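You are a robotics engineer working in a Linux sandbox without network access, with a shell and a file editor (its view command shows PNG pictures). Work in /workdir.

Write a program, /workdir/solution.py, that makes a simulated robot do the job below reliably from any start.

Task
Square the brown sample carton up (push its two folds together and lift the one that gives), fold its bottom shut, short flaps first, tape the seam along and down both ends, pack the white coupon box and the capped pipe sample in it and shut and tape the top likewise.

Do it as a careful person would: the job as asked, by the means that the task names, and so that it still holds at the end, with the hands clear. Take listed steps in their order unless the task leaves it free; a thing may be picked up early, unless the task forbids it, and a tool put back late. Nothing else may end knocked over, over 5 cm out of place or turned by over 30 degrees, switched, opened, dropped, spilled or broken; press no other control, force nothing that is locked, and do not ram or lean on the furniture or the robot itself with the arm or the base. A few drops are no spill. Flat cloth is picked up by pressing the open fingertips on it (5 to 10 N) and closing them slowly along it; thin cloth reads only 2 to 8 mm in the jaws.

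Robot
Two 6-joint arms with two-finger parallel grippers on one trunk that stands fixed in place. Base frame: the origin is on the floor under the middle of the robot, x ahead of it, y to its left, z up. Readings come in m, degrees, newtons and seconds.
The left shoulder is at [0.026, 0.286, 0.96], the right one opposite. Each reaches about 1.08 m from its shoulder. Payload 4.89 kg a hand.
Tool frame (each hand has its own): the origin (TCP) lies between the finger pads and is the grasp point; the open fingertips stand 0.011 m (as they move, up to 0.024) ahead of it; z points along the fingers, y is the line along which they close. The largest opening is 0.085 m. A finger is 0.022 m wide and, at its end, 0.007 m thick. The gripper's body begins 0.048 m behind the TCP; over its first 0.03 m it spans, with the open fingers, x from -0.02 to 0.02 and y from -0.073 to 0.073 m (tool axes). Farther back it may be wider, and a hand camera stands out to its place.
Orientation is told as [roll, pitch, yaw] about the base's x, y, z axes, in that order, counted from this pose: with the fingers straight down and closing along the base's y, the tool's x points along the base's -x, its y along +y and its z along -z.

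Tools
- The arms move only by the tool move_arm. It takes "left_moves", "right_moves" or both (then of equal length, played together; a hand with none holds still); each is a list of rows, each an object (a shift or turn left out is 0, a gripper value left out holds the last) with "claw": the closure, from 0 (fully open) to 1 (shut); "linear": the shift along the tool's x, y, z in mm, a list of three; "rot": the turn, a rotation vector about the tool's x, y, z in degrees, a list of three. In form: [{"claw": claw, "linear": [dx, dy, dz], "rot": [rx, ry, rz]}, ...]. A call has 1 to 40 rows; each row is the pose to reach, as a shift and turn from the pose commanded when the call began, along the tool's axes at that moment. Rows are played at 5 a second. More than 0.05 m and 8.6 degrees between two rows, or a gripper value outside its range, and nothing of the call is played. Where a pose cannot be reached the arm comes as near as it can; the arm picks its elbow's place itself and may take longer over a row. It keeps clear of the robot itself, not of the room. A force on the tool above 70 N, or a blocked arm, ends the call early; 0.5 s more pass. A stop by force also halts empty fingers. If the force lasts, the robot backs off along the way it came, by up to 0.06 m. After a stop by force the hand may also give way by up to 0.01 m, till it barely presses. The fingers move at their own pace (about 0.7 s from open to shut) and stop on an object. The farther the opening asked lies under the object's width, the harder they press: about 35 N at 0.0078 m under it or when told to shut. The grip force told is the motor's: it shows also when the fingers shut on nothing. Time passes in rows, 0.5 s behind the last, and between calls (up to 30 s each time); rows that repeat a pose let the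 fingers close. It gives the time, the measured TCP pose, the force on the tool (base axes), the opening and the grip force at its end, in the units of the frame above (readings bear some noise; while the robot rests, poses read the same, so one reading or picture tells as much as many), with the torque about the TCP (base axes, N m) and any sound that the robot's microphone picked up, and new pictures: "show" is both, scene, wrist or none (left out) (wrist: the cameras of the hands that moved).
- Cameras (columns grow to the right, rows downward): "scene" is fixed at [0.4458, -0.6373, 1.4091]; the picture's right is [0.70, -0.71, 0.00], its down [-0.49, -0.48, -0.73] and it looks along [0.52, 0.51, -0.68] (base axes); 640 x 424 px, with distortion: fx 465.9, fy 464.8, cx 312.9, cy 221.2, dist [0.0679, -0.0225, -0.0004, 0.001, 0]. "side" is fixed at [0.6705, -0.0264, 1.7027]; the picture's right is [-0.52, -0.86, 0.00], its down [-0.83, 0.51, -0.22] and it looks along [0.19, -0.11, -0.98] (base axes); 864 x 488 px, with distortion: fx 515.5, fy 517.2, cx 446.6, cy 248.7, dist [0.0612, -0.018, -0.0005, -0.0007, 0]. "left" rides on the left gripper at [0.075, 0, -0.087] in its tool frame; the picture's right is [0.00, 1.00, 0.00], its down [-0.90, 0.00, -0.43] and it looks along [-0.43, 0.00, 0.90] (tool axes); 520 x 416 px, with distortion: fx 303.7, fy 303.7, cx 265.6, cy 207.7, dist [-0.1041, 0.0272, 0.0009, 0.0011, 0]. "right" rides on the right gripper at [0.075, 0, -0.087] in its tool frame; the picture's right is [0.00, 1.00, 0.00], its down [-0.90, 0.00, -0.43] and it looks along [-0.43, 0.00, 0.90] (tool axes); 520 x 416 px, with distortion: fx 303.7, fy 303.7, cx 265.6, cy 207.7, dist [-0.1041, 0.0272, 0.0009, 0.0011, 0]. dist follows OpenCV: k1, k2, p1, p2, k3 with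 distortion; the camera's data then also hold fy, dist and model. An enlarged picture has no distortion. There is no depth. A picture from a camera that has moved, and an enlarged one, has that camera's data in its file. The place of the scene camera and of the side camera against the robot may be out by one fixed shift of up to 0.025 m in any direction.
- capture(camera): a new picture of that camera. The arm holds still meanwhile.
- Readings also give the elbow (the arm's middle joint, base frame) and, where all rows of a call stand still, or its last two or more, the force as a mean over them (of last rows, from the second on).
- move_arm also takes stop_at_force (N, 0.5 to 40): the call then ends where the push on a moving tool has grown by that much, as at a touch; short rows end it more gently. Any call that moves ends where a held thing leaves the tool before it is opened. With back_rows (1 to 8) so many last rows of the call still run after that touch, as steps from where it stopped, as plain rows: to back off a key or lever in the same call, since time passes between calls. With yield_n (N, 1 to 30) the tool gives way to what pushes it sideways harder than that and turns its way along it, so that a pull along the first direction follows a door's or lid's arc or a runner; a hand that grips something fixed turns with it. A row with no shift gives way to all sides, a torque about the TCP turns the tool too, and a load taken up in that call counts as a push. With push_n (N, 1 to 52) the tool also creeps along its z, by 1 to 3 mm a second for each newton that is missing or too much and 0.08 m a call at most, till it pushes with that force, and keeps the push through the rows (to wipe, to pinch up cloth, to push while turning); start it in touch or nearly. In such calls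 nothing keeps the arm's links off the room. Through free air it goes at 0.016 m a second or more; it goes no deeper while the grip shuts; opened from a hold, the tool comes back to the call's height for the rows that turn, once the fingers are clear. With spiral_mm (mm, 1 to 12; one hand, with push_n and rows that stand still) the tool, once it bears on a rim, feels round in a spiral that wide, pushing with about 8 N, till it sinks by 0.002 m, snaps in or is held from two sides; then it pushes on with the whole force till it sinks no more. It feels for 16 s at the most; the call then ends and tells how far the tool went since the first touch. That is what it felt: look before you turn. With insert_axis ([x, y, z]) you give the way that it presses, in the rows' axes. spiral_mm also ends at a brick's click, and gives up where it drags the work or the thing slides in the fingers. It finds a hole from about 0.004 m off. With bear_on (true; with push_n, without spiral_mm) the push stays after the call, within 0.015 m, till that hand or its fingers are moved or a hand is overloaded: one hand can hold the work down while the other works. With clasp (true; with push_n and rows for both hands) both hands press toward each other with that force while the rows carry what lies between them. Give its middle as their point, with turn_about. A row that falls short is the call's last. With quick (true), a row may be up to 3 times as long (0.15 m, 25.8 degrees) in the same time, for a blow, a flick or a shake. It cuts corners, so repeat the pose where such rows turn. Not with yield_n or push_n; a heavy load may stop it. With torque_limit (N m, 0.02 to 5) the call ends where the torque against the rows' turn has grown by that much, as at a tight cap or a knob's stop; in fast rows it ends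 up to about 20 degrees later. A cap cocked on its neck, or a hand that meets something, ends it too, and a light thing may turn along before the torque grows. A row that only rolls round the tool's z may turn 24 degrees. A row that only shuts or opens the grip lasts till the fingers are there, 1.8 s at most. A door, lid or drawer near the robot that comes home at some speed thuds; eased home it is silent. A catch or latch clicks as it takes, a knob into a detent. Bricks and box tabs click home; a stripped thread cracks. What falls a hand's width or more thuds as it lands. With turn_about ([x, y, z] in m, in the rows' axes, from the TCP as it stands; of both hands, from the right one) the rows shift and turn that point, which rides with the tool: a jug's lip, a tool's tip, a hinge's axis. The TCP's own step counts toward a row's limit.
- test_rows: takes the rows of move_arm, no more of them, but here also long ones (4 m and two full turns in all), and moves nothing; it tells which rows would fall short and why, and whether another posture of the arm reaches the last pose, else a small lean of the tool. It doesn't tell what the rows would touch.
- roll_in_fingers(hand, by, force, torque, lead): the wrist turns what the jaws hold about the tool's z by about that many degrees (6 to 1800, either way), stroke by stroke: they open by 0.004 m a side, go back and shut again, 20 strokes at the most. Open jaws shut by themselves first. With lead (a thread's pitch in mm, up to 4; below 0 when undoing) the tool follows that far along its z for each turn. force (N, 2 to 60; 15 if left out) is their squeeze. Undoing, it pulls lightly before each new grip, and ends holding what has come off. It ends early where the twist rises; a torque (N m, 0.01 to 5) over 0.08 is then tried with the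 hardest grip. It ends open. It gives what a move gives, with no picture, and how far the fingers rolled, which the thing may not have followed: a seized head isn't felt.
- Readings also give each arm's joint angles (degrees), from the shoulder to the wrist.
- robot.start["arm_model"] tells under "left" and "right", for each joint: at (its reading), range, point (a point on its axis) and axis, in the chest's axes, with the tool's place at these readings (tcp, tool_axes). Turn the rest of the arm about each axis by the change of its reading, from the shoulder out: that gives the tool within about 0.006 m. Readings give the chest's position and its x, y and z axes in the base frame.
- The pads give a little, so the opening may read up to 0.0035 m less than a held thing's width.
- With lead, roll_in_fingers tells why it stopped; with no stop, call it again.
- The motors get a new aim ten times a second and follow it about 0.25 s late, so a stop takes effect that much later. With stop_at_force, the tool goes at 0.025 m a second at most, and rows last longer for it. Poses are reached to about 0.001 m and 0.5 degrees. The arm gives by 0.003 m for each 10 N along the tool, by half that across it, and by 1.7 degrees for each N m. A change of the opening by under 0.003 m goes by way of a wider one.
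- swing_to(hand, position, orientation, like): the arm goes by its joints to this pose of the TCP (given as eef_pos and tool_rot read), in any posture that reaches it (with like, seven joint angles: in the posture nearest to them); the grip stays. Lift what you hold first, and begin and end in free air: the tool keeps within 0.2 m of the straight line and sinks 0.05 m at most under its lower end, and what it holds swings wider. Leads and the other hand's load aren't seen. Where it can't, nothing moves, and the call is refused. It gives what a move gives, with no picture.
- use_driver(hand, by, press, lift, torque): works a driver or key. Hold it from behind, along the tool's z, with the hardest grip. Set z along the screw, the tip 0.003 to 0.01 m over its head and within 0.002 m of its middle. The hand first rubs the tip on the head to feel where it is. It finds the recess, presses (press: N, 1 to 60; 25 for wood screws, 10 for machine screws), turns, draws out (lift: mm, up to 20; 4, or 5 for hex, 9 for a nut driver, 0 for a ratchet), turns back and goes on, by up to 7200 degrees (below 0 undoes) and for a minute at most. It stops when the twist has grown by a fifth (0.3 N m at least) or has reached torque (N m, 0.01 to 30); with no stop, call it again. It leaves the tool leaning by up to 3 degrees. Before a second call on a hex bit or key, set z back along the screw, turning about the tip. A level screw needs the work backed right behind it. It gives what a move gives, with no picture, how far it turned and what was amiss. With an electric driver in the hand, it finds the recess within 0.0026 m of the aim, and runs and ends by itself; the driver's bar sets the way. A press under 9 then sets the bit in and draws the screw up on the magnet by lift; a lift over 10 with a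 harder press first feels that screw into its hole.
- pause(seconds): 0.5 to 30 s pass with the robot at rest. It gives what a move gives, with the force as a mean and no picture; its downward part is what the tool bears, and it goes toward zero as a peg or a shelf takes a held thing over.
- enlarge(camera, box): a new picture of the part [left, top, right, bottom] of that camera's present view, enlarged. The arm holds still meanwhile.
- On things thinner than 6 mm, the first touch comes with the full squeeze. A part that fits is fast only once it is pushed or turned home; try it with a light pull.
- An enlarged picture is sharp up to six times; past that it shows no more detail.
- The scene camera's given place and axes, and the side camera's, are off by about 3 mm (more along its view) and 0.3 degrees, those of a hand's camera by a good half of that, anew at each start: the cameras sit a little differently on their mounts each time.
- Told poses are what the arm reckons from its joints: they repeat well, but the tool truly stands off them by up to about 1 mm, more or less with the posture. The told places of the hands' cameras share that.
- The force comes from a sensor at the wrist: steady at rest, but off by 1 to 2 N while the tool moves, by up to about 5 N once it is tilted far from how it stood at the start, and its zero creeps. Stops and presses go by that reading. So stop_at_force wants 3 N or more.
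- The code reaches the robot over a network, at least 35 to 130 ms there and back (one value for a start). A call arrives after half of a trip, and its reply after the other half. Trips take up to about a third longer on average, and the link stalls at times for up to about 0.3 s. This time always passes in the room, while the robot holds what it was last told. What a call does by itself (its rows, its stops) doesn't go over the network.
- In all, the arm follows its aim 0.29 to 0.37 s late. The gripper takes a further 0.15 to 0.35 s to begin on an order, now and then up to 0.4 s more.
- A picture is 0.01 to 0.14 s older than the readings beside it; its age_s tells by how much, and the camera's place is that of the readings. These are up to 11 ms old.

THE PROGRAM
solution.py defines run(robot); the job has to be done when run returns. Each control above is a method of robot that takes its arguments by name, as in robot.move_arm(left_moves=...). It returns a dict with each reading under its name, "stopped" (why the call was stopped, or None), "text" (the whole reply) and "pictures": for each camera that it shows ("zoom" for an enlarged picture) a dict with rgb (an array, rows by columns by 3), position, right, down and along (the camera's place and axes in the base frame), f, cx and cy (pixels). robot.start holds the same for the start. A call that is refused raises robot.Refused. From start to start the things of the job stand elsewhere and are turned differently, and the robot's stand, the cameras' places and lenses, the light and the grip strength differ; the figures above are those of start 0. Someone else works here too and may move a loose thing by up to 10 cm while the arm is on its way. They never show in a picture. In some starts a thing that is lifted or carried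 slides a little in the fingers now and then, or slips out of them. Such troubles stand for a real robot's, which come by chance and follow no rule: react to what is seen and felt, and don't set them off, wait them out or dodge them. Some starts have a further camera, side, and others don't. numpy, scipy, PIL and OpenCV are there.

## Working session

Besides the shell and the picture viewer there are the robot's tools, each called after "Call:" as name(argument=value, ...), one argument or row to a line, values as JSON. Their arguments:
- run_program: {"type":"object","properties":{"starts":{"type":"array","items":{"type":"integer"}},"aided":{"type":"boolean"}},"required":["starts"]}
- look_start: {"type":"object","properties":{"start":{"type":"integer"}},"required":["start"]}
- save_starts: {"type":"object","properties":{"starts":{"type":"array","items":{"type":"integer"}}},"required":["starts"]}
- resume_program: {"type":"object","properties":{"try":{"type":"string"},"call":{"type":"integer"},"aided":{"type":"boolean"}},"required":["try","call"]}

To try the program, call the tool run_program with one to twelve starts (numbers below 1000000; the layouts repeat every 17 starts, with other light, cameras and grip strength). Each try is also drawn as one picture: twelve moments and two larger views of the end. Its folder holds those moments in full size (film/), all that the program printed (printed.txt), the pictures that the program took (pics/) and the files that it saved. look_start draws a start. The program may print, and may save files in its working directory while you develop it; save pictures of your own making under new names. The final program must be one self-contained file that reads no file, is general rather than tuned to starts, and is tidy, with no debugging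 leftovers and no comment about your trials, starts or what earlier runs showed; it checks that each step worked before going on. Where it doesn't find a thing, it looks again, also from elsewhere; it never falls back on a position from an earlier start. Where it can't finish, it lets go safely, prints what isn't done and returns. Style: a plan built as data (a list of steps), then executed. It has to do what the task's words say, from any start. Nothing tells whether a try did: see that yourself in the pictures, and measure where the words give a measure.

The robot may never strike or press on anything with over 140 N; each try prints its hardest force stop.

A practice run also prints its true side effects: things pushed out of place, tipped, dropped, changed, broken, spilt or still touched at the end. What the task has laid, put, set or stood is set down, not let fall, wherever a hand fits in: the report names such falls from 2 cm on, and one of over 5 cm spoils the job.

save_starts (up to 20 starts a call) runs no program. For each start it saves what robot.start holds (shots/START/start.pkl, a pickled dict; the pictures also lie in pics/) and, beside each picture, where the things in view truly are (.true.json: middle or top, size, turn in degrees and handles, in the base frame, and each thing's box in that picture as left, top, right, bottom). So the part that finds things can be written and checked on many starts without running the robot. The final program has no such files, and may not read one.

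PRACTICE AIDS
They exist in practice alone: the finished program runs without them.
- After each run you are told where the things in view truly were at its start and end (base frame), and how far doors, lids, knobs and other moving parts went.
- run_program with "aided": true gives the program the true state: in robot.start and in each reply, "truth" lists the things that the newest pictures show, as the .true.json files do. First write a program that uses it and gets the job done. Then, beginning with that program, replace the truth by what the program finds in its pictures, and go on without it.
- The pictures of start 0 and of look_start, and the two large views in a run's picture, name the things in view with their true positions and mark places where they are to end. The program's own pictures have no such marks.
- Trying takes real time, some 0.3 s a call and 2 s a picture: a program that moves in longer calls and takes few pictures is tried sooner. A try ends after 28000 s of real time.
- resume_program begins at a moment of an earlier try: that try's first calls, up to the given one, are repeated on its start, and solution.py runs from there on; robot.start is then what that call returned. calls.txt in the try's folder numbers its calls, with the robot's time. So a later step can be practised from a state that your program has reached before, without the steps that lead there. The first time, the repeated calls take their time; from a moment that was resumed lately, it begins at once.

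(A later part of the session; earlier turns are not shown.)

```bash
cd /workdir && cat src/job.py
```

```text
# ---------------------------------------------------------------- the steps

WORK_X = 0.735
CLEAR_HEIGHT = TABLE + 0.3


def for_both(function):
    return {hand: function(hand) for hand in HANDS}


def footprint(sample, place):
    """Points around a sample's edge, seen from above."""
    if sample.is_round:
        points = [rot(Z, a) @ X * sample.width / 2 for a in range(0, 360, 20)]
    else:
        points = [(i * sample.length / 2, j * sample.width / 2, 0) for i in np.linspace(-1, 1, 9) for j in (-1, 0, 1)]
    return apply(on_table(place), points)[:, :2]


def gap(a, b):
    return np.linalg.norm(a[:, None] - b[None], axis=2).min()


class Job:
    def __init__(self, robot):
        self.arms = Arms(robot)
        self.eyes = Eyes(robot, self.arms)
        self.carton = Carton(LYING)
        self.carton_place = None
        self.places = {}
        self.gun_home = None
        self.gun_grasp = GUN.grasp
        self.spot = np.array([WORK_X, 0.0, 0.0])

    # ------------------------------------------------------------ looking

    def lookout(self, hand):
        return pose([self.spot[0] - 0.1, self.spot[1] + SIDE[hand] * 0.2, TABLE + 0.42],
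                    rot(X, -28 * SIDE[hand]) @ pitched(5))

    def withdraw(self, hands=HANDS):
        """Lifts the hands clear and brings them, open, to where they overlook the carton."""
        arms = self.arms
        arms.go({h: raised(arms.told[h], np.clip(CLEAR_HEIGHT - arms.told[h][2, 3], 0, 0.12)) for h in hands})
        arms.go({h: self.lookout(h) for h in hands}, claw=0.0, hold=2)
        arms.resync(hands)

    def see_carton(self, *shapes):
        """Looks where the carton is and which of the shapes it has; returns that shape."""
        self.carton, self.carton_place = self.eyes.find_carton(shapes or [self.carton], self.carton_place)
        return self.carton

    def expect(self, shape, others, complaint):
        self.withdraw()
        if self.see_carton(shape, *others) is not shape:
            raise Failed(complaint)

    def see(self, thing, hand):
        place = self.eyes.find_thing(thing, [hand])
        if place is None:
            raise Failed(f"the {thing.name} is not in sight")
        self.places[thing] = place
        return place

    def look_down(self, hand, point, height):
        self.arms.go({hand: pose([point[0] - 0.7 * height, point[1], TABLE + height], pitched(15))}, claw=0.0, hold=2)

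    def survey(self):
        self.arms.go({LEFT: pose([0.68, 0.1, TABLE + 0.42], pitched(8)),
                      RIGHT: pose([0.68, -0.38, TABLE + 0.42], pitched(8))}, claw=0.0, hold=2)
        self.see_carton()
        for sample in (BOX, PIPE):
            self.see(sample, LEFT)
        self.gun_home = self.see(GUN, RIGHT)
        gun_edge = apply(on_table(self.gun_home), GUN.roll)[1] + GUN.roll_radius
        self.spot[1] = max(gun_edge + 0.3, -0.05)

    # ------------------------------------------------------------ the samples

    def others(self, sample):
        points = [footprint(s, self.places[s]) for s in (BOX, PIPE) if s is not sample and s in self.places]
        return np.vstack(points or [np.zeros((1, 2))])

    def choose_grip(self, sample, pitches):
        x, y, yaw = self.places[sample]
        yaws = [0, -30, 30, -60, 60, -90] if sample.is_round else [wrap(yaw + 20, 180) - 20]
        fingers = [(i * 0.011, j * 0.04, 0) for i in (-1, 0, 1) for j in (-1, 1)]
        for pitch, roll, turn in itertools.product(pitches, (0,), yaws):
            axes = rot(Z, turn) @ pitched(pitch)
            grip = fingertips_at([x, y, TABLE + sample.height - 0.021 + 0.006 * sin(pitch)], axes, 0.4)
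            if gap(apply(grip, fingers)[:, :2], self.others(sample)) > (0.012 if sample.is_round else 0.004) \
                    and self.arms.reaches(LEFT, [raised(grip, 0.09), grip]):
                return grip
        return None

    def pick(self, sample, pitches):
        arms = self.arms
        for _ in range(4):
            before = self.places[sample]
            grip = self.choose_grip(sample, pitches)
            if grip is None:
                raise Failed(f"the {sample.name} is out of reach")
            arms.go({LEFT: raised(grip, 0.07)}, claw=claw_for(0.07), hold=2)
            if apart(self.see(sample, LEFT), before) < 0.004:
                break
        arms.go({LEFT: grip}, stop_at_force=8)
        arms.grip([LEFT], sample.width)
        return grip

    def in_the_way(self, sample):
        place = self.places[sample]
        return footprint(sample, place)[:, 1].min() < self.spot[1] + 0.2 or apart(place, (0.06, 0.42)) > 0.86

    def make_room(self):
        for sample in sorted((BOX, PIPE), key=lambda s: -self.places[s][1]):
            if self.in_the_way(sample):
                self.set_aside(sample)
        self.withdraw()

    def set_aside(self, sample):
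        arms = self.arms
        spots = [np.array([WORK_X + dx, self.spot[1] + 0.245, 0.0]) for dx in (-0.05, 0.07, 0.01, -0.08, 0.12)]
        spot = max(spots, key=lambda s: min(gap(footprint(sample, s), self.others(sample)), 0.045))
        grip = self.pick(sample, (0, 15, 30, 45))
        yaw = Rotation.from_matrix(grip[:3, :3] @ FINGERS_DOWN).as_euler("xyz", degrees=True)[2]
        put = on_table(spot) @ inverse(on_table([*self.places[sample][:2], yaw])) @ grip
        arms.go({LEFT: [raised(grip, 0.055), raised(put, 0.055), raised(put, 0.015)]}, speed=0.12, hold=1)
        arms.move({LEFT: raised(put, -0.004)}, speed=0.015, stop_at_force=4)
        arms.set_claw([LEFT], claw_for(0.07))
        arms.go({LEFT: raised(put, 0.09)}, hold=2)
        self.see(sample, LEFT)

    def pack(self, sample, side):
        arms = self.arms
        grip = self.pick(sample, (0,))
        knuckles = pose([0, 0, 0.074])

        def inside(height, tilt):
            axes = rot(Y, -side * tilt) @ leaning(LEFT, 0)
            return on_table(self.carton_place) @ pose(Z * (grip[2, 3] - TABLE + 0.085 + height), axes) @ knuckles

        arms.go({LEFT: [raised(grip, 0.2), inside(0.19, 0)]}, hold=1)
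        arms.go({LEFT: [inside(0.05, 0), inside(0.04, 20), inside(0.01, 20)]}, spin=15, stop_at_force=12)
        arms.move({LEFT: inside(-0.01, 20)}, speed=0.012, stop_at_force=4)
        arms.set_claw([LEFT], claw_for(sample.width + 0.01))
        arms.go({LEFT: [inside(0.012, 17), inside(0.035, 14), inside(0.06, 0), inside(0.19, 0)]}, speed=0.06, hold=2)
        self.eyes.find_packed(sample)
        del self.places[sample]
        self.withdraw()
        self.see_carton()

    # ------------------------------------------------------------ squaring up

    def slide_blank(self):
        arms = self.arms
        self.see_carton()
        start, goal = on_table(self.carton_place), on_table(self.spot - [0, HALF_WIDTH, 0])

        def finger(hand, frame, height):
            point = apply(frame, [0, 0.14 * SIDE[hand], 0.0105 - 0.002 * SIDE[hand] + height])
            return fingertips_at(point, rot(Z, -50 * SIDE[hand]) @ pitched(35), 1.0, 1)

        arms.go(for_both(lambda h: [finger(h, start, 0.12), finger(h, start, 0.012)]), claw=1.0)
        arms.go(for_both(lambda h: finger(h, start, -0.004)), speed=0.03, hold=2)
        arms.go(for_both(lambda h: [finger(h, blend(start, goal, t), -0.004) for t in np.linspace(0, 1, 9)]),
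                speed=0.08, hold=2)
        self.carton_place = self.spot - [0, HALF_WIDTH, 0]
        self.withdraw()
        self.see_carton()

    def push_folds(self):
        arms = self.arms
        F = on_table(self.carton_place) @ pose([0, HALF_WIDTH, 0])

        def finger(hand, corner, squeeze):
            if hand == LEFT:
                lean = np.interp(corner, [45, 80], [0, 28])
                height = 0.002 + 2 * FINGER_HALF_WIDTH * sin(lean)
                y = HALF_LENGTH + CARD * sin(corner) - squeeze
            else:
                lean = 0
                height = 2 * HALF_WIDTH * sin(corner) + CARD * (1 - cos(corner)) - np.interp(corner, [10, 50], [0.0032, 0.011])
                y = -HALF_LENGTH - 2 * HALF_WIDTH * cos(corner) - CARD * sin(corner) + squeeze
            return F @ fingertips_at([0, y, height], leaning(hand, lean), 0.4, -1)

        arms.go(for_both(lambda h: [raised(finger(h, FLAT, -0.01), z) for z in (0.15, 0.03)]), claw=0.4, hold=1)
        arms.go(for_both(lambda h: finger(h, FLAT, -0.01)), stop_at_force=8)
        arms.go(for_both(lambda h: finger(h, FLAT, 0.015)), speed=0.02, hold=2)
        arms.go(for_both(lambda h: finger(h, 10, 0.015)), speed=0.015, hold=2)
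        arms.go(for_both(lambda h: finger(h, 15, 0.006)), speed=0.02, hold=2)
        for a, b in ((15, 45), (45, 70), (70, 92)):
            arms.go(for_both(lambda h: [finger(h, w, 0.005) for w in np.linspace(a, b, 7)]), speed=0.06, hold=2)
        arms.go(for_both(lambda h: [finger(h, w, 0.003) for w in np.linspace(92, 25, 14)]), speed=0.06, hold=2)
        arms.go(for_both(lambda h: finger(h, 25, -0.012)), speed=0.06)
        self.withdraw()
        self.see_carton(*[replace(self.carton, corner=w) for w in (FLAT, *range(24, 52, 3))])

    def stand_up(self):
        arms = self.arms
        lying = self.carton
        F = on_table(self.carton_place) @ pose([0, HALF_WIDTH * cos(lying.corner), 0])

        def on_flap(hand, corner, twist=0):
            middle = np.array([-0.1, SIDE[hand] * HALF_LENGTH - HALF_WIDTH * cos(corner), CARD + HALF_WIDTH * sin(corner)])
            wall = rot(X, 90 - corner - twist)
            return F @ pose(middle + wall @ [0, SIDE[hand] * CARD / 2, SIDE[hand] * 0.004], wall @ pitched(62))

        back = pose([0, 0, -0.062])
        arms.go(for_both(lambda h: [raised(on_flap(h, lying.corner) @ back, z) for z in (0.12, 0)]), claw=0.68, hold=1)
        arms.go(for_both(lambda h: on_flap(h, lying.corner)), stop_at_force=8)
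        arms.grip(HANDS, CARD)
        arms.go(for_both(lambda h: [raised(on_flap(h, w), 0.005) for w in np.linspace(lying.corner, 135, 16)]), spin=25, hold=3)
        arms.go(for_both(lambda h: raised(on_flap(h, 135, 2), 0.005)), spin=25, hold=3)
        arms.go(for_both(lambda h: [raised(on_flap(h, w), 0.005) for w in np.linspace(135, SQUARE, 8)]), spin=25, hold=2)
        square = replace(lying, corner=SQUARE)
        grips = for_both(lambda h: inverse(raised(F, square.middle_height())) @ on_flap(h, SQUARE))
        self.roll_over(square, grips, self.spot - 0.03 * X)
        arms.set_claw(HANDS, 0.55)
        self.expect(square.turned(Y, 90), [square], "the carton does not stand")

    def roll_over(self, carton, grips, place):
        """Tips the held carton away from the robot by a quarter turn, just clear of the table."""
        def hand_at(hand, angle, clearance):
            height = carton.turned(Y, angle).middle_height() + clearance
            return on_table(place) @ pose(Z * height, rot(Y, angle)) @ grips[hand]

        self.arms.go(for_both(lambda h: [hand_at(h, a, 0.008) for a in range(0, 91, 5)]), speed=0.1, spin=25, hold=2)
        self.arms.go(for_both(lambda h: hand_at(h, 90, 0.001)), speed=0.02, hold=2)
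        self.carton_place = place

    def tip_over(self):
        arms = self.arms
        carton = self.carton
        middle = raised(on_table(self.carton_place), carton.middle_height())

        def clasp(hand, clearance):
            point = SIDE[hand] * (HALF_WIDTH + CARD + clearance) * Y + 0.01 * carton.attitude[:, 2]
            return fingertips_at(point, rot(Y, -60) @ leaning(hand, 42), 0.35, -1)

        arms.go(for_both(lambda h: [raised(middle @ clasp(h, 0.03), z) for z in (0.15, 0)]), claw=0.35)
        arms.go(for_both(lambda h: middle @ clasp(h, -0.005)), speed=0.03, hold=2)
        self.roll_over(carton, for_both(lambda h: clasp(h, -0.005)), self.spot)
        arms.go(for_both(lambda h: pose(SIDE[h] * 0.035 * Y) @ arms.told[h]), speed=0.04)
        self.expect(carton.turned(Y, 90), [carton], "the carton has not turned over")

    def swing(self, degrees):
        """Turns the standing carton on the table by one of its upright long flaps."""
        arms = self.arms
        carton = self.carton
        grip = pose(axes=rot(Z, 0 if degrees > 0 else 90)) @ pose(
            [0, HALF_WIDTH + CARD / 2, carton.middle_height() + LONG_HINGE + 0.058], FINGERS_DOWN)
        start, goal = on_table(self.carton_place), on_table(self.spot + [0, 0, degrees])
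        arms.go({LEFT: raised(start @ grip, 0.06)}, claw=0.5, hold=1)
        arms.go({LEFT: start @ grip}, stop_at_force=6)
        arms.grip([LEFT], CARD)
        arms.go({LEFT: [blend(start, goal, t) @ grip for t in np.linspace(0, 1, 13)]}, spin=30, hold=2)
        arms.set_claw([LEFT], 0.5)
        self.carton_place = self.spot.copy()
        self.expect(carton.turned(Z, degrees), [carton], "the carton has not turned")

    # ------------------------------------------------------------ the flaps

    def flap_pusher(self, offset, hinge, lean, claw):
        """Gives the pose in which a hand bends the flap on its own side to an angle."""
        frame = raised(on_table(self.carton_place), self.carton.middle_height() + hinge)

        def pusher(hand, angle):
            side, axes = SIDE[hand], leaning(hand, lean(angle))
            flap = rot(X, side * angle)
            out = side * flap[:, 1]
            standoff = CARD / 2 + FINGER_HALF_WIDTH * abs(out @ axes[:, 0])
            return frame @ fingertips_at(side * (offset + CARD / 2) * Y + 0.055 * flap[:, 2] + standoff * out, axes, claw)

        return pusher

    def sweep(self, pusher, start, end, **options):
        self.arms.go(for_both(lambda h: [pusher(h, a) for a in np.linspace(start, end, 13)]), speed=0.08, **options)

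    def fold_short_flaps(self, end):
        pusher = self.flap_pusher(HALF_LENGTH, SHORT_HINGE, lambda a: np.interp(a, [0, 150], [25, 4]), 1.0)
        self.arms.go(for_both(lambda h: [raised(pusher(h, -25), z) for z in (0.06, 0)]), claw=1.0)
        self.sweep(pusher, -25, 90, hold=2)
        self.sweep(pusher, 90, 160, hold=3)
        self.sweep(pusher, 160, 60)
        self.expect(self.carton.folded(end, SHUT, OPEN), [self.carton.folded(end, a, OPEN) for a in (OPEN, 60)],
                    "the short flaps have sprung back")

    def fold_long_flaps(self, end):
        pusher = self.flap_pusher(HALF_WIDTH, LONG_HINGE, lambda a: 35, 0.3)
        self.arms.go(for_both(lambda h: [raised(pusher(h, -25), z) for z in (0.06, 0)]), claw=0.3, hold=1)
        self.sweep(pusher, -25, 60, stop_at_force=20, hold=2)
        self.sweep(pusher, 60, 97, hold=3)
        self.sweep(pusher, 97, 25)
        self.expect(self.carton.folded(end, SHUT, HALF_SHUT), [self.carton.folded(end, SHUT, OPEN)],
                    "the long flaps still stand up")

    # ------------------------------------------------------------ the tape

    def take_gun(self):
        arms = self.arms
        self.look_down(RIGHT, apply(on_table(self.places[GUN]), [0.08, 0, 0]), 0.25)
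        grasp = on_table(self.see(GUN, RIGHT)) @ GUN.grasp
        arms.go({RIGHT: raised(grasp, 0.06)}, claw=0.3, hold=2)
        self.see(GUN, RIGHT)
        arms.go({RIGHT: grasp}, stop_at_force=8)
        arms.grip([RIGHT], GUN.handle_width)
        self.gun_grasp = GUN.grasp
        arms.go({RIGHT: raised(grasp, 0.25)}, speed=0.12, hold=2)
        arms.check_grip([RIGHT], GUN.handle_width)

    def return_gun(self):
        arms = self.arms
        put = on_table(self.places[GUN]) @ self.gun_grasp
        arms.go({RIGHT: [raised(put, 0.28), raised(put, 0.04)]}, speed=0.15, hold=2)
        put = on_table(self.places[GUN]) @ self.eyes.gun_in_hand()
        arms.move({RIGHT: raised(put, -0.006)}, speed=0.015, stop_at_force=5)
        arms.set_claw([RIGHT], 0.3)
        arms.go({RIGHT: raised(put, 0.08)})
        self.look_down(RIGHT, apply(on_table(self.places[GUN]), [0.08, 0, 0]), 0.25)
        self.see(GUN, RIGHT)
        self.withdraw()
        self.see_carton()

    def tape(self, end):
        arms = self.arms
        top = raised(on_table(self.carton_place), self.carton.middle_height() + LONG_HINGE + CARD / 2)
        nose_down = np.column_stack([-Z, X, -Y])
        wall = HALF_LENGTH + CARD + GUN.roller_radius

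        def gun(x, z, lean, y=0.0):
            return top @ pose([x, y, z], rot(Y, -lean) @ nose_down) @ pose(-GUN.roller - GUN.height * Z) @ self.gun_grasp

        def on_seam(height):
            return top @ fingertips_at([-0.05, 0, height], rot(Z, -45) @ pitched(40), 0.0, 1)

        def beside_seam(height):
            return top @ fingertips_at([0.02, 0.04, height], leaning(LEFT, 50), 0.0, 1)

        def roll(points, normal, depth, force, give):
            """Rolls through points (x, z, lean) of a face, keeping the roller pressed on it."""
            heard = arms.sounds.count("rip")
            for x, z, lean in points:
                for _ in range(8):
                    arms.go({RIGHT: gun(x - depth * normal[0], z - depth * normal[2], lean)}, speed=0.03, spin=15, hold=2)
                    pressing = (arms.force(RIGHT) - free) @ top[:3, :3] @ normal
                    depth += np.clip((force - pressing) * give, -0.003, 0.003)
                    if pressing > 0.8 * force:
                        break
                else:
                    raise Failed("the roller finds nothing to press on")
            if arms.sounds.count("rip") == heard:
                raise Failed("no tape was heard coming off the roll")
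            return depth

        arms.go({RIGHT: gun(0.05, 0.07, 8, -0.2)}, hold=2)
        self.see_carton()
        arms.go({LEFT: on_seam(0.08)}, claw=0.0, hold=2)
        arms.press_down(LEFT, on_seam, 24)
        arms.go({RIGHT: gun(wall + 0.02, 0.05, 8)}, speed=0.12, hold=1)
        self.gun_grasp = self.eyes.gun_in_hand()
        arms.go({RIGHT: gun(wall + 0.015, -0.055, 8)}, speed=0.12, hold=4)
        free = arms.force(RIGHT)
        depth = roll([(wall, z, 8) for z in np.linspace(-0.055, -0.008, 4)], X, 0.002, 6.5, 0.0009)
        arms.go({RIGHT: [gun(wall - 0.012 + (0.012 - depth) * cos(a), 0.0105 * sin(a), 8) for a in (0, 30, 60, 90)]},
                speed=0.02)
        depth = roll([(x, GUN.roller_radius, 8) for x in np.linspace(0.104, 0.02, 6)], Z, 0.002, 7.0, 0.0003)
        arms.go({LEFT: [on_seam(0.04), pose(0.1 * Y) @ beside_seam(0.05)]}, speed=0.1)
        arms.go({RIGHT: gun(0.02, GUN.roller_radius - depth, 8)})
        roll([(x, GUN.roller_radius, lean) for x, lean in zip(np.linspace(0, -0.102, 7), np.linspace(15, 55, 7))],
             Z, depth, 7.0, 0.0004)
        arms.go({LEFT: [beside_seam(0.04), beside_seam(0.008)]}, speed=0.1, hold=2)
        arms.press_down(LEFT, beside_seam, 22)
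        arms.go({RIGHT: [gun(-0.108, 0.0115, 55)] + [gun(0.012 - wall - 0.013 * sin(a), 0.013 * cos(a), 55)
                                                    for a in (0, 30, 60, 90)]}, speed=0.02, hold=4)
        free = arms.force(RIGHT)
        depth = roll([(-wall, z, 55) for z in np.linspace(-0.006, -0.048, 4)], -X, 0.002, 6.5, 0.0006)
        heard = arms.sounds.count("snap")
        for lean in range(47, 32, -2):
            arms.go({RIGHT: gun(depth - wall, np.interp(lean, [33, 45], [-0.034, -0.048]), lean)}, spin=15, hold=2)
            if arms.sounds.count("snap") > heard:
                break
        else:
            raise Failed("the blade did not cut the tape")
        arms.go({RIGHT: gun(-wall - 0.03, -0.045, 45)}, speed=0.05)
        self.withdraw([LEFT])
        arms.go({RIGHT: [gun(-wall - 0.03, 0.05, 35), gun(-0.03, 0.06, 25, -0.2)]}, hold=2)
        self.gun_grasp = self.eyes.gun_in_hand()
        self.carton = self.carton.folded(end, SHUT, SHUT)


def shutting(end):
    return [(f"fold the {end}'s short flaps", Job.fold_short_flaps, end),
            (f"turn the {end} seam toward the robot", Job.swing, -90),
            (f"fold the {end}'s long flaps", Job.fold_long_flaps, end),
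            (f"take the tape gun for the {end}", Job.take_gun),
            (f"tape the {end}", Job.tape, end),
            (f"put the tape gun back after the {end}", Job.return_gun)]


PLAN = [("find the things", Job.survey),
        ("make room", Job.make_room),
        ("slide the flat carton between the hands", Job.slide_blank),
        ("push the folds together", Job.push_folds),
        ("set the carton square and stand it bottom up", Job.stand_up),
        *shutting(BOTTOM),
        ("tip the carton on its end", Job.tip_over),
        ("tip the carton upright", Job.tip_over),
        ("turn the carton crosswise", Job.swing, 90),
        ("pack the coupon box", Job.pack, BOX, 1),
        ("pack the pipe sample", Job.pack, PIPE, -1),
        *shutting(TOP)]
```

```bash
cd /workdir && cat src/vision.py src/eyes.py
```

```text
# ---------------------------------------------------------------- seeing

SLOPES = 12
RED, ORANGE, PALE, BLUE = range(SLOPES, SLOPES + 4)


def ramp(values, low, high):
    return np.clip((values - low) / (high - low), 0, 1)


def evidence(rgb):
    """Maps of a picture, from 0 to 1: the edges of each slope, then each colour."""
    level = np.log(cv2.GaussianBlur(rgb.astype(np.float32), (0, 0), 0.7) + 15)
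    r, g, b = level.transpose(2, 0, 1)
    tones = np.dstack([(r + g + b) / 3, 2 * (r - g), 1.2 * (g - b)])
    du, dv = (cv2.Sobel(tones, cv2.CV_32F, i, 1 - i, scale=1 / 8) for i in (1, 0))
    v, u = np.mgrid[-6:7, -6:7]
    maps = []
    for angle in np.arange(SLOPES) * 180 / SLOPES:
        c, s = float(cos(angle)), float(sin(angle))
        streak = np.exp(-(u * c + v * s) ** 2 / 16 - (v * c - u * s) ** 2 / 0.5)
        across, along = (np.linalg.norm(cv2.filter2D(d, -1, streak / streak.sum()), axis=2)
                         for d in (dv * c - du * s, du * c + dv * s))
        strength = np.maximum(across - 1.5 * along, 0)
        maps.append(strength / (strength + 0.025))
    red = ramp(r - g, 0.6, 0.8) * ramp(g - b, 0.45, 0.25)
    maps += [red, ramp(g - b, 0.55, 0.7), ramp(r - b, 0.35, 0.2) * ramp(b, 3.9, 4.2), ramp(b - r, 0.25, 0.5)]
    return np.array(maps, np.float32)


class View:
    """A picture of a hand's camera, with that hand's own fingers blanked out."""

    def __init__(self, picture, tool, opening):
        self.picture = picture
        self.camera = pose(picture["position"], np.column_stack([picture[k] for k in ("right", "down", "along")]))
        self.maps = evidence(picture["rgb"])
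        self.clear = np.pad(np.ones(np.subtract(self.maps.shape[1:], 4), np.uint8), 2)
        self.spread = {}
        tip, inner = fingertip_reach(claw_for(opening)), opening / 2
        for side, part in itertools.product((-1, 1), (
                ((-0.012, 0.012), (inner - 0.002, inner + 0.015), (tip - 0.04, tip + 0.001)),
                ((-0.021, 0.021), (inner - 0.004, 0.075), (-0.058, tip - 0.037)))):
            corners = np.array(list(itertools.product(*part))) * [1, side, 1]
            outline = np.column_stack(self.pixels(*apply(inverse(self.camera) @ tool, corners).T))
            cv2.fillConvexPoly(self.clear, cv2.convexHull(outline.astype(np.int32)), 0)

    def pixels(self, x, y, z):
        """Columns and rows of points given in the camera's frame."""
        p = self.picture
        k1, k2, p1, p2, k3 = map(float, p.get("dist", np.zeros(5)))
        z = np.maximum(z, 0.005)
        x, y = np.clip(x / z, -2, 2), np.clip(y / z, -2, 2)
        r2 = x * x + y * y
        scale = 1 + r2 * (k1 + r2 * (k2 + r2 * k3)) + 2 * (p1 * y + p2 * x)
        return p["f"] * (x * scale + p2 * r2) + p["cx"], p.get("fy", p["f"]) * (y * scale + p1 * r2) + p["cy"]

    def red_outline(self, last_row):
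        """Rays, in the camera's frame, along the edge of the largest red patch."""
        p = self.picture
        r, g, b = np.log(cv2.GaussianBlur(p["rgb"].astype(np.float32), (0, 0), 1) + 15).transpose(2, 0, 1)
        red = cv2.morphologyEx(((r - g > 0.45) & (g - b < 0.45)).astype(np.uint8), cv2.MORPH_OPEN, np.ones((7, 7)))
        patches = cv2.findContours(red, cv2.RETR_EXTERNAL, cv2.CHAIN_APPROX_NONE)[0]
        edge = max(patches, key=cv2.contourArea, default=np.zeros((0, 1, 2)))[::4].astype(float)
        edge = edge[(edge[:, 0, 1] > 2) & (edge[:, 0, 1] < last_row)]
        if len(edge) < 40:
            raise Failed("the gun's handle does not show in the hand")
        lens = np.array([[p["f"], 0, p["cx"]], [0, p.get("fy", p["f"]), p["cy"]], [0, 0, 1]])
        flat = cv2.undistortPoints(edge, lens, np.array(p.get("dist", np.zeros(5)), float))[:, 0]
        return np.column_stack([flat, np.ones(len(flat))])

    def tolerant_maps(self, slack):
        """The maps with each edge widened by so many pixels and set against its surroundings."""
        slack = int(round(slack))
        if slack not in self.spread:
            disc = cv2.getStructuringElement(cv2.MORPH_ELLIPSE, (2 * slack + 1,) * 2)
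            maps = self.maps * self.clear
            for k in range(SLOPES):
                wide = cv2.dilate(maps[k], disc)
                maps[k] = wide - cv2.blur(wide, (31 + 6 * slack,) * 2)
            self.spread[slack] = maps * self.clear
        return self.spread[slack]

    def match(self, model, frames, slack):
        """How well the model shows in each of the frames, which share their axes, give or take slack metres."""
        seen = inverse(self.camera) @ frames
        middle = pose(seen[:, :3, 3].mean(axis=0), seen[0, :3, :3])
        shown = model.visible_from(inverse(middle)[:3, 3])
        points, layers = model.points[shown], model.layers[shown]
        du, dv = np.subtract(self.pixels(*apply(middle, points + 0.001 * model.tangents[shown]).T),
                             self.pixels(*apply(middle, points).T))
        layers = np.where(layers < SLOPES, np.rint(np.arctan2(dv, du) / np.pi * SLOPES).astype(int) % SLOPES, layers)
        offsets, origins = (points @ middle[:3, :3].T).astype(np.float32), seen[:, :3, 3].astype(np.float32)
        u, v = self.pixels(*(origins[:, k, None] + offsets[:, k] for k in range(3)))
        maps = self.tolerant_maps(slack * self.picture["f"] / np.linalg.norm(apply(middle, points.mean(axis=0))))
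        u = np.clip(u + 0.5, 0, maps.shape[2] - 1).astype(np.int32)
        v = np.clip(v + 0.5, 0, maps.shape[1] - 1).astype(np.int32)
        weights = model.weights[shown]
        return maps[layers, v, u] @ weights / weights[weights > 0].sum()


class Model:
    """What a thing looks like: points on its edges, points of known colour and the panels that hide them."""

    def __init__(self, panels, edges, spacing, patches=()):
        self.panels = np.array(panels, float)
        marks = []
        for a, b in np.array(edges, float):
            count = max(1, round(np.linalg.norm(b - a) / spacing))
            marks += [(a + (b - a) * (k + 0.5) / count, unit(b - a), 0, 1.0) for k in range(count)]
        edge_count = len(marks)
        for colour, share, points in patches:
            marks += [(point, np.zeros(3), colour, share * edge_count / len(points)) for point in points]
        self.points, self.tangents, self.layers, self.weights = map(np.array, zip(*marks))
        self.radius = np.linalg.norm(self.points[:, :2], axis=1).max()

    def visible_from(self, eye):
        corner = self.panels[:, 0]
        a, b = self.panels[:, 1] - corner, self.panels[:, 3] - corner
        normal = np.cross(a, b)
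        normal /= np.linalg.norm(normal, axis=1, keepdims=True)
        point_side = np.einsum("npk,pk->np", self.points[:, None] - corner, normal)
        eye_side = np.einsum("pk,pk->p", eye - corner, normal)
        behind = point_side * np.sign(eye_side) < -0.0025
        share = point_side / np.where(behind, point_side - eye_side, 1)
        hit = self.points[:, None] + share[..., None] * (eye - self.points)[:, None] - corner
        s, t = (np.einsum("npk,pk->np", hit, e) / (e * e).sum(axis=1) for e in (a, b))
        return ~(behind & (abs(s - 0.5) < 0.51) & (abs(t - 0.5) < 0.51)).any(axis=1)


def ring(centre, radius, height, count=16):
    return np.array([[centre[0], centre[1], height] + radius * rot(Z, 360 * k / count) @ X for k in range(count)])


def grid(xs, ys, height):
    return np.array(list(itertools.product(xs, ys, [height])))


def loop(points):
    return list(zip(points, np.roll(points, -1, axis=0)))


def rectangle(low, high, height):
    return grid((low[0], high[0]), (low[1], high[1]), height)[[0, 1, 3, 2]]


def prism(top, depth):
    """The panels and edges of an upright body with that top."""
    foot = top - depth * Z
    panels = [[a, b, b - depth * Z, a - depth * Z] for a, b in loop(top)]
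    panels.append(rectangle(top.min(axis=0), top.max(axis=0), top[0, 2]))
    return panels, loop(top) + loop(foot) + (list(zip(top, foot)) if len(top) == 4 else [])


def carton_model(carton):
    panels = carton.panels() + carton.middle_height() * Z
    edges = []
    for k, (wall, *flaps) in enumerate(panels.reshape(4, 3, 4, 3)):
        edges.append((wall[[1, 2]] + panels[(3 * k + 3) % 12][[0, 3]]) / 2)
        for flap, folds in zip(flaps, (carton.bottom, carton.top)):
            edges += loop(flap)[0 if folds[k % 2 == 0] else 1:]
    return Model(panels, edges, 0.01)


def box_model():
    half = np.array([BOX.length, BOX.width]) / 2
    along = np.linspace(-0.036, 0.036, 7)
    around = np.vstack([grid(along, (-0.05, 0.05), 0.016), grid((-0.07, 0.07), np.linspace(-0.025, 0.025, 4), 0.016)])
    return Model(*prism(rectangle(-half, half, BOX.height), BOX.height), 0.005,
                 [(PALE, 0.2, grid(along, (-0.018, 0, 0.018), BOX.height)), (PALE, -0.2, around),
                  (BLUE, 0.1, grid(along, (-0.016, 0.016), BOX.height))])


def pipe_model():
    radius = PIPE.width / 2
    return Model(*prism(ring((0, 0), radius, PIPE.height, 24), PIPE.height), 0.004,
                 [(RED, 0.3, np.vstack([ring((0, 0), r * radius, PIPE.height) for r in (0.4, 0.88)])),
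                  (RED, -0.6, ring((0, 0), 1.9 * radius, PIPE.height / 2)),
                  (ORANGE, -0.6, ring((0, 0), 1.9 * radius, PIPE.height))])


def gun_model():
    top = GUN.height + 0.025
    parts = [prism(rectangle((-0.058, -0.011), (0.058, 0.011), GUN.height + 0.014), 0.028),
             prism(ring(GUN.roll, GUN.roll_radius, top, 24), 0.05),
             prism(ring(GUN.roller, GUN.roller_radius, top, 12), 0.05)]
    panels, edges = (sum(lists, []) for lists in zip(*parts))
    return Model(panels, edges + loop(ring(GUN.roll, 0.037, top, 24)), 0.007,
                 [(RED, 0.15, grid(np.linspace(-0.05, 0.05, 9), (-0.005, 0.005), GUN.height + 0.01)),
                  (RED, 0.15, ring(GUN.roll, 0.028, top)), (ORANGE, 0.08, ring(GUN.roll, 0.046, top))])


def scan(views, model, base, middle, reach, step):
    """Scores the places on a grid around the middle; gives the best (score, place) for each turn."""
    steps = (step, step, np.degrees(1.3 * step / model.radius))
    xs, ys, turns = (m + s * np.arange(-np.ceil(r / s), np.ceil(r / s) + 1) for m, r, s in zip(middle, reach, steps))
    spots = grid(xs, ys, 0.0)
    found = []
    for turn in turns:
        frames = np.tile(pose(axes=rot(Z, turn)), (len(spots), 1, 1))
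        frames[:, :3, 3] = spots
        scores = np.mean([view.match(model, base[0] @ frames @ base[1], 0.6 * step) for view in views], axis=0)
        found.append((scores.max(), np.array([*spots[scores.argmax(), :2], turn])))
    return sorted(found, key=lambda pair: -pair[0])


def locate(views, model, middle, reach, base=(on_table((0, 0, 0)), np.eye(4))):
    """The best (score, place) of a model, searched from coarse to fine within reach of the middle."""
    turning = 1 if reach[2] else 0
    found = scan(views, model, base, middle, reach, 0.009)
    for keep, span, step in ((4, 0.009, 0.003), (2, 0.003, 0.001)):
        near = (span, span, turning * np.degrees(1.3 * span / model.radius))
        found = sorted((scan(views, model, base, place, near, step)[0] for _, place in found[:keep]),
                       key=lambda pair: -pair[0])
    return found[0]


MODELS = {BOX: box_model(), PIPE: pipe_model(), GUN: gun_model()}
TURN_RANGE = {BOX: 90, PIPE: 0, GUN: 50}
LEAST_SCORE = {BOX: 0.33, PIPE: 0.45, GUN: 0.25}


class Eyes:
    """Finds the things of the job in the pictures of the hands' cameras."""

    def __init__(self, robot, arms):
        self.robot, self.arms = robot, arms

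    def views(self, hands):
        return [View(self.robot.capture(camera=hand)["pictures"][hand], self.arms.measured(hand), self.arms.opening(hand))
                for hand in hands]

    def find_carton(self, shapes, guess, hands=HANDS):
        views = self.views(hands)
        area = ((0.82, -0.15, 0), (0.2, 0.35, 50)) if guess is None else (guess, (0.11, 0.11, 20))
        found = [(*locate(views, carton_model(shape), *area), shape) for shape in shapes]
        self.scores = [f[0] for f in found]
        score, place, shape = max(found, key=lambda f: f[0])
        return shape, place

    def find_thing(self, thing, hands):
        views = self.views(hands)
        eye, along = views[0].camera[:3, 3], views[0].camera[:3, 2]
        distance = (TABLE - eye[2]) / along[2]
        middle = eye + along * distance
        score, place = locate(views, MODELS[thing], (middle[0] + 0.1 * distance, middle[1], 0),
                              (0.8 * distance, 0.9 * distance, TURN_RANGE[thing]))
        self.scores = [score]
        return place if score > LEAST_SCORE[thing] else None

    def find_packed(self, sample):
        self.views([LEFT])

    def gun_in_hand(self):
        """The right hand's pose on the gun, from the outline of the handle in its own camera."""
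        view, = self.views([RIGHT])
        rays = view.red_outline(300)
        camera = inverse(self.arms.measured(RIGHT)) @ view.camera
        depths = np.geomspace(0.012, 0.2, 120)

        def grasp(shift):
            return pose(GUN.grasp[:3, 3] + shift[:3] / 1000, rot(Y, shift[3]) @ GUN.grasp[:3, :3])

        def misses(shift):
            points = apply(grasp(shift) @ camera, rays[:, None] * depths[:, None])
            beyond = abs(points - GUN.handle) - GUN.handle_half_size + GUN.handle_rounding
            distance = np.linalg.norm(np.maximum(beyond, 0), axis=2) + np.minimum(beyond.max(axis=2), 0)
            return ((distance - GUN.handle_rounding) / depths).min(axis=1) * view.picture["f"]

        fit = least_squares(misses, np.zeros(4), loss="soft_l1")
        fit = least_squares(misses, fit.x, loss="cauchy", f_scale=1.5)
        self.fit = fit
        return grasp(fit.x * [1, 0, 1, 1])
```

```bash
cd /workdir && cat src/dbg.py exp/debug.py mk.sh lg.sh res.sh last.sh lk.py sub.py vt.py
```

```text
np.set_printoptions(precision=4, suppress=True, linewidth=200)
class Dbg:
    def __init__(s, robot):
        s.r=robot; s.start=robot.start; s.Refused=robot.Refused; s.n=0; s.truth={}; s.last=robot.start; s.upd(robot.start); s.log=open('log.txt','w')
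    def upd(s,r):
        s.fresh={t['name'].replace('brown sample carton ',''):t for t in (r.get('truth') or [])} if not isinstance(r.get('truth'),dict) else {t['name'].replace('brown sample carton ',''):t for t in r['truth']['things']}
        s.truth.update(s.fresh)
    def p(s,*a):
        print(*a,file=s.log,flush=True)
    def state(s):
        o=[]
        for n,t in s.fresh.items():
            if 'flap' in n and abs(t['now'])>=1: o.append(''.join(w[0] for w in n.split()[:2])+'=%d'%round(t['now']))
        o.sort()
        w=[t['now'] if 'back' not in n else 180-t['now'] for n,t in s.fresh.items() if 'wall' in n]
        if w: o.insert(0,'W=%.1f'%w[0])
        c=s.fresh.get('brown sample carton')
        if c: o.append('C[%d,%d,%d] y%d t%d'%(*[round(v*1000) for v in c['centre']],c['yaw'],c['tilt']))
        return ' '.join(o)
    def __getattr__(s,name):
        f=getattr(s.r,name)
        def g(**k):
            r=f(**k); s.n+=1; s.upd(r)
            line='#%d %s'%(s.n,name if name!='move_arm' else '')
            if 'left_eef_pos' in r:
                s.last=r
                for h in ('left','right'):
                    if h+'_moves' in k or name!='move_arm' or np.linalg.norm(r[h+'_wrist_force'])>4:
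                        line+=' %s%s F%s o%.1f'%(h[0].upper(),[round(v*1000) for v in r[h+'_eef_pos']],r[h+'_wrist_force'],r[h+'_opening']*1000)
                line=line.replace(', ',',')
                extra=[l for l in r['text'].split('\n') if not l.startswith(('left_','right_','time_s','chest','left joints allow','right joints allow','stops so far'))]
                if extra: line+=' | '+' '.join(extra).replace('the force on the tool changed by as much as was asked; the commanded pose now lies on the row\'s line, as far along as the tool got','touch')[:300]
            if name not in('capture','enlarge'): s.p(line,s.state())
            return r
        return g
    def snap(s,tag,at=None,size=0.25,cams=('scene','side')):
        for c in cams:
            if c in('left','right') or at is None: im=s.capture(camera=c)['pictures'][c]['rgb']
            else:
                if not isinstance(s.__dict__.get('cam_'+c),dict):
                    s.__dict__['cam_'+c]=s.start.get('pictures',{}).get(c) or s.capture(camera=c)['pictures'][c]
                p=s.__dict__['cam_'+c]; d=np.asarray(at)-p['position']; z=d@p['along']
                u=p['cx']+p['f']*(d@p['right'])/z; v=p['cy']+p['f']*(d@p['down'])/z; r=p['f']*size/z*0.75
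                H,W=p['rgb'].shape[:2]
                im=s.enlarge(camera=c,box=[int(max(0,u-r)),int(max(0,v-r)),int(min(W,u+r)),int(min(H,v+r))])['pictures']['zoom']['rgb']
            cv2.imwrite('s%03d_%s_%s.png'%(s.n,tag,c),im[...,::-1])
        s.p('  snap',tag,'#%d'%s.n,s.state())
import pickle,traceback,time
NAMES={'coupon box':'white coupon box','pipe sample':'capped pipe sample','tape gun':'red tape gun'}
_Eyes=Eyes
class Eyes(_Eyes):
    k=0
    def views(s,hands):
        s.last=v=_Eyes.views(s,hands); s.k+=1
        pics={}
        for h,w in zip(hands,v):
            p=dict(w.picture); p['rgb']=cv2.imencode('.png',p['rgb'])[1]; p['opening']=s.arms.opening(h); p['tool']=s.arms.measured(h); pics[h]=p
        s.rec=dict(pics=pics,truth=dict(s.robot.truth),step=s.robot.step,call=s.robot.n,tools={h:s.arms.measured(h) for h in HANDS}); s.save()
        return v
    def save(s,**k):
        s.rec.update(k); pickle.dump(s.rec,open('look%03d.pkl'%s.k,'wb'))
    def find_carton(s,shapes,guess,*a,**k):
        R=s.robot; R.truth.pop('brown sample carton',None); t0=time.time()
        shape,place=_Eyes.find_carton(s,shapes,guess,*a,**k)
        s.save(kind='carton',shapes=[(c.attitude,c.corner,c.bottom,c.top) for c in shapes],guess=guess,place=place,best=list(shapes).index(shape))
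        t=R.truth.get('brown sample carton')
        front=apply(raised(on_table(place),shape.middle_height()),shape.panels()[0].mean(axis=0))
        R.p('  look%d carton'%s.k,place,np.round(s.scores,2),shape.corner,shape.bottom,shape.top,'err',t and (np.round((front-t['centre'])*1000,1),t['yaw'],t['tilt']),'%.1fs'%(time.time()-t0))
        return shape,place
    def find_thing(s,thing,*a,**k):
        R=s.robot; R.truth.pop(NAMES[thing.name],None); t0=time.time()
        place=_Eyes.find_thing(s,thing,*a,**k); s.save(kind=thing.name,place=place)
        t=R.truth.get(NAMES[thing.name]); e=None
        if t and place is not None: e=np.round((place[:2]-(t['handles'][0] if thing is GUN else t['centre'])[:2])*1000,1),t['yaw']
        R.p('  look%d'%s.k,thing.name,place,np.round(s.scores,2),'err',e,'%.1fs'%(time.time()-t0))
        return place
    def gun_in_hand(s):
        g=_Eyes.gun_in_hand(s); s.save(kind='held'); t=s.robot.truth.get('red tape gun'); e=None
        if t:
            G=g@inverse(s.arms.measured(RIGHT)); h,c=apply(G,t['handles'][0]),apply(G,t['centre']); e=np.round([h[0]*1000,(h+(c-h)*2.52)[2]*1000-29],1)
        s.robot.p('  look%d held'%s.k,s.fit.x.round(1),'cost %.2f'%(s.fit.cost/len(s.fit.fun)),'err',e); return g
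import base64,io
class _P(pickle.Pickler):
    def persistent_id(s,o):
        if o is BOX or o is PIPE or o is GUN: return o.name
        if isinstance(o,Carton): return ('c',o.attitude.tolist(),o.corner,o.bottom,o.top)
class _U(pickle.Unpickler):
    def persistent_load(s,i): return Carton(np.array(i[1]),*i[2:]) if isinstance(i,tuple) else {t.name:t for t in(BOX,PIPE,GUN)}[i]
RESUME=None
def run(robot):
    R=Dbg(robot); job=Job(R); first=0
    if RESUME:
        first,R.n,state=_U(io.BytesIO(base64.b64decode(RESUME))).load(); job.__dict__.update(state); job.arms.holding={h for h in HANDS if robot.start[h+'_gripper_force']>15 and robot.start[h+'_opening']>0.002}
    for k,(name,step,*args) in enumerate(PLAN):
        if k<first: continue
        R.step=name; R.p('==',k,name,'@%d'%R.n)
        _P(open('state%02d.pkl'%k,'wb')).dump((k,R.n,{a:b for a,b in job.__dict__.items() if a not in('arms','eyes')}))
        try: step(job,*args)
        except Exception as e:
            R.p('FAILED',traceback.format_exc()[-600:]); print('FAILED',name,e); return
#!/bin/bash
cd /workdir; cat src/core.py src/things.py src/vision.py src/eyes.py src/job.py src/dbg.py "$@" > solution.py; python3 -m py_compile solution.py
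#!/bin/bash
# lg.sh [from-pattern] [run-prefix]
cd /workdir; d=$(ls -d runs/${2}* | tail -1); echo $d; sed -n "/${1:-==}/,\$p" $(find $d -name log.txt) | sed 's/the commanded pose is now the measured one//; s/array//'
#!/bin/bash
# res.sh runprefix stepno  -> builds solution.py for resume, prints call number
cd /workdir; d=$(ls -d runs/${1}* | tail -1); f=$(find $d -name $(printf 'state%02d.pkl' $2))
echo "RESUME='$(base64 -w0 $f)'" > exp/resume.py; ./mk.sh exp/debug.py exp/resume.py $3; echo $d; grep "== $2 " $(find $d -name log.txt)
#!/bin/bash
# last.sh cols width pattern
cd /workdir; d=$(ls -d runs/* | tail -1); echo $d; f=$(find $d -name log.txt); [ -z "$Q" ] && cat $f; python3 mont.py v/a.png ${1:-3} ${2:-500} $(ls $(dirname $f)/s[0-9]*${3}*.png)
# lk.py cols run:look ...
import sys,pickle,glob,cv2,numpy as np
ims=[]
for a in sys.argv[2:]:
    r,k=a.split(':'); L=pickle.load(open(glob.glob('/workdir/runs/%s*/**/look%03d.pkl'%(r,int(k)),recursive=True)[0],'rb'))
    for h,p in L['pics'].items():
        im=cv2.resize(cv2.imdecode(p['rgb'],1)[...,::-1],(520,416)).copy(); cv2.putText(im,a+h,(5,15),0,.5,(0,255,255)); ims.append(im)
c=int(sys.argv[1]); ims+=[ims[0]*0]*(-len(ims)%c)
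cv2.imwrite('/workdir/v/b.png',np.vstack([np.hstack(ims[i:i+c]) for i in range(0,len(ims),c)]))
def sub(f,*pairs):
    s=open(f).read()
    for a,b in pairs:
        assert a in s,a
        s=s.replace(a,b)
    open(f,'w').write(s)
def between(f,a,b,new):
    s=open(f).read(); i=s.index(a); j=s.index(b,i); open(f,'w').write(s[:i]+new+s[j:])
import pickle,time,glob,sys,json
exec(''.join(open('/workdir/src/%s.py'%n).read() for n in('core','things','vision')))
np.set_printoptions(precision=4,suppress=True,linewidth=200)
CAMT=pose([0.075,0,-0.087],np.column_stack([Y,unit([-0.9026,0,-0.4305]),unit([-0.4305,0,0.9026])]))
def mkview(p,opening=0.085):
    p=dict(p)
    if p['rgb'].ndim<3: p['rgb']=cv2.imdecode(p['rgb'],1)
    cam=pose(p['position'],np.column_stack([p[k] for k in('right','down','along')]))
    return View(p,p.get('tool',cam@inverse(CAMT)),p.get('opening',opening))
def draw(v,items,sc=2):
    im=cv2.resize(v.picture['rgb'][...,::-1],None,fx=sc,fy=sc,interpolation=cv2.INTER_CUBIC)
    cv2.drawContours(im,cv2.findContours(cv2.resize(v.clear,None,fx=sc,fy=sc),cv2.RETR_LIST,1)[0],-1,(255,0,0),1)
    for m,T in items:
        if np.shape(T)!=(4,4): T=on_table(T)
        C=inverse(v.camera)@T; s=m.visible_from(inverse(C)[:3,3])
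        for (a,b),l in zip(np.column_stack(v.pixels(*apply(C,m.points[s]).T)),m.layers[s]):
            cv2.circle(im,(int((a+.5)*sc),int((b+.5)*sc)),1,(0,255,0) if l<SLOPES else (255,255,0),-1)
    return im
def sheet(ims,cols,out='/workdir/v/a.png'):
    ims=list(ims)+[ims[0]*0]*(-len(ims)%cols)
    cv2.imwrite(out,np.vstack([np.hstack(ims[i:i+cols]) for i in range(0,len(ims),cols)]))
```

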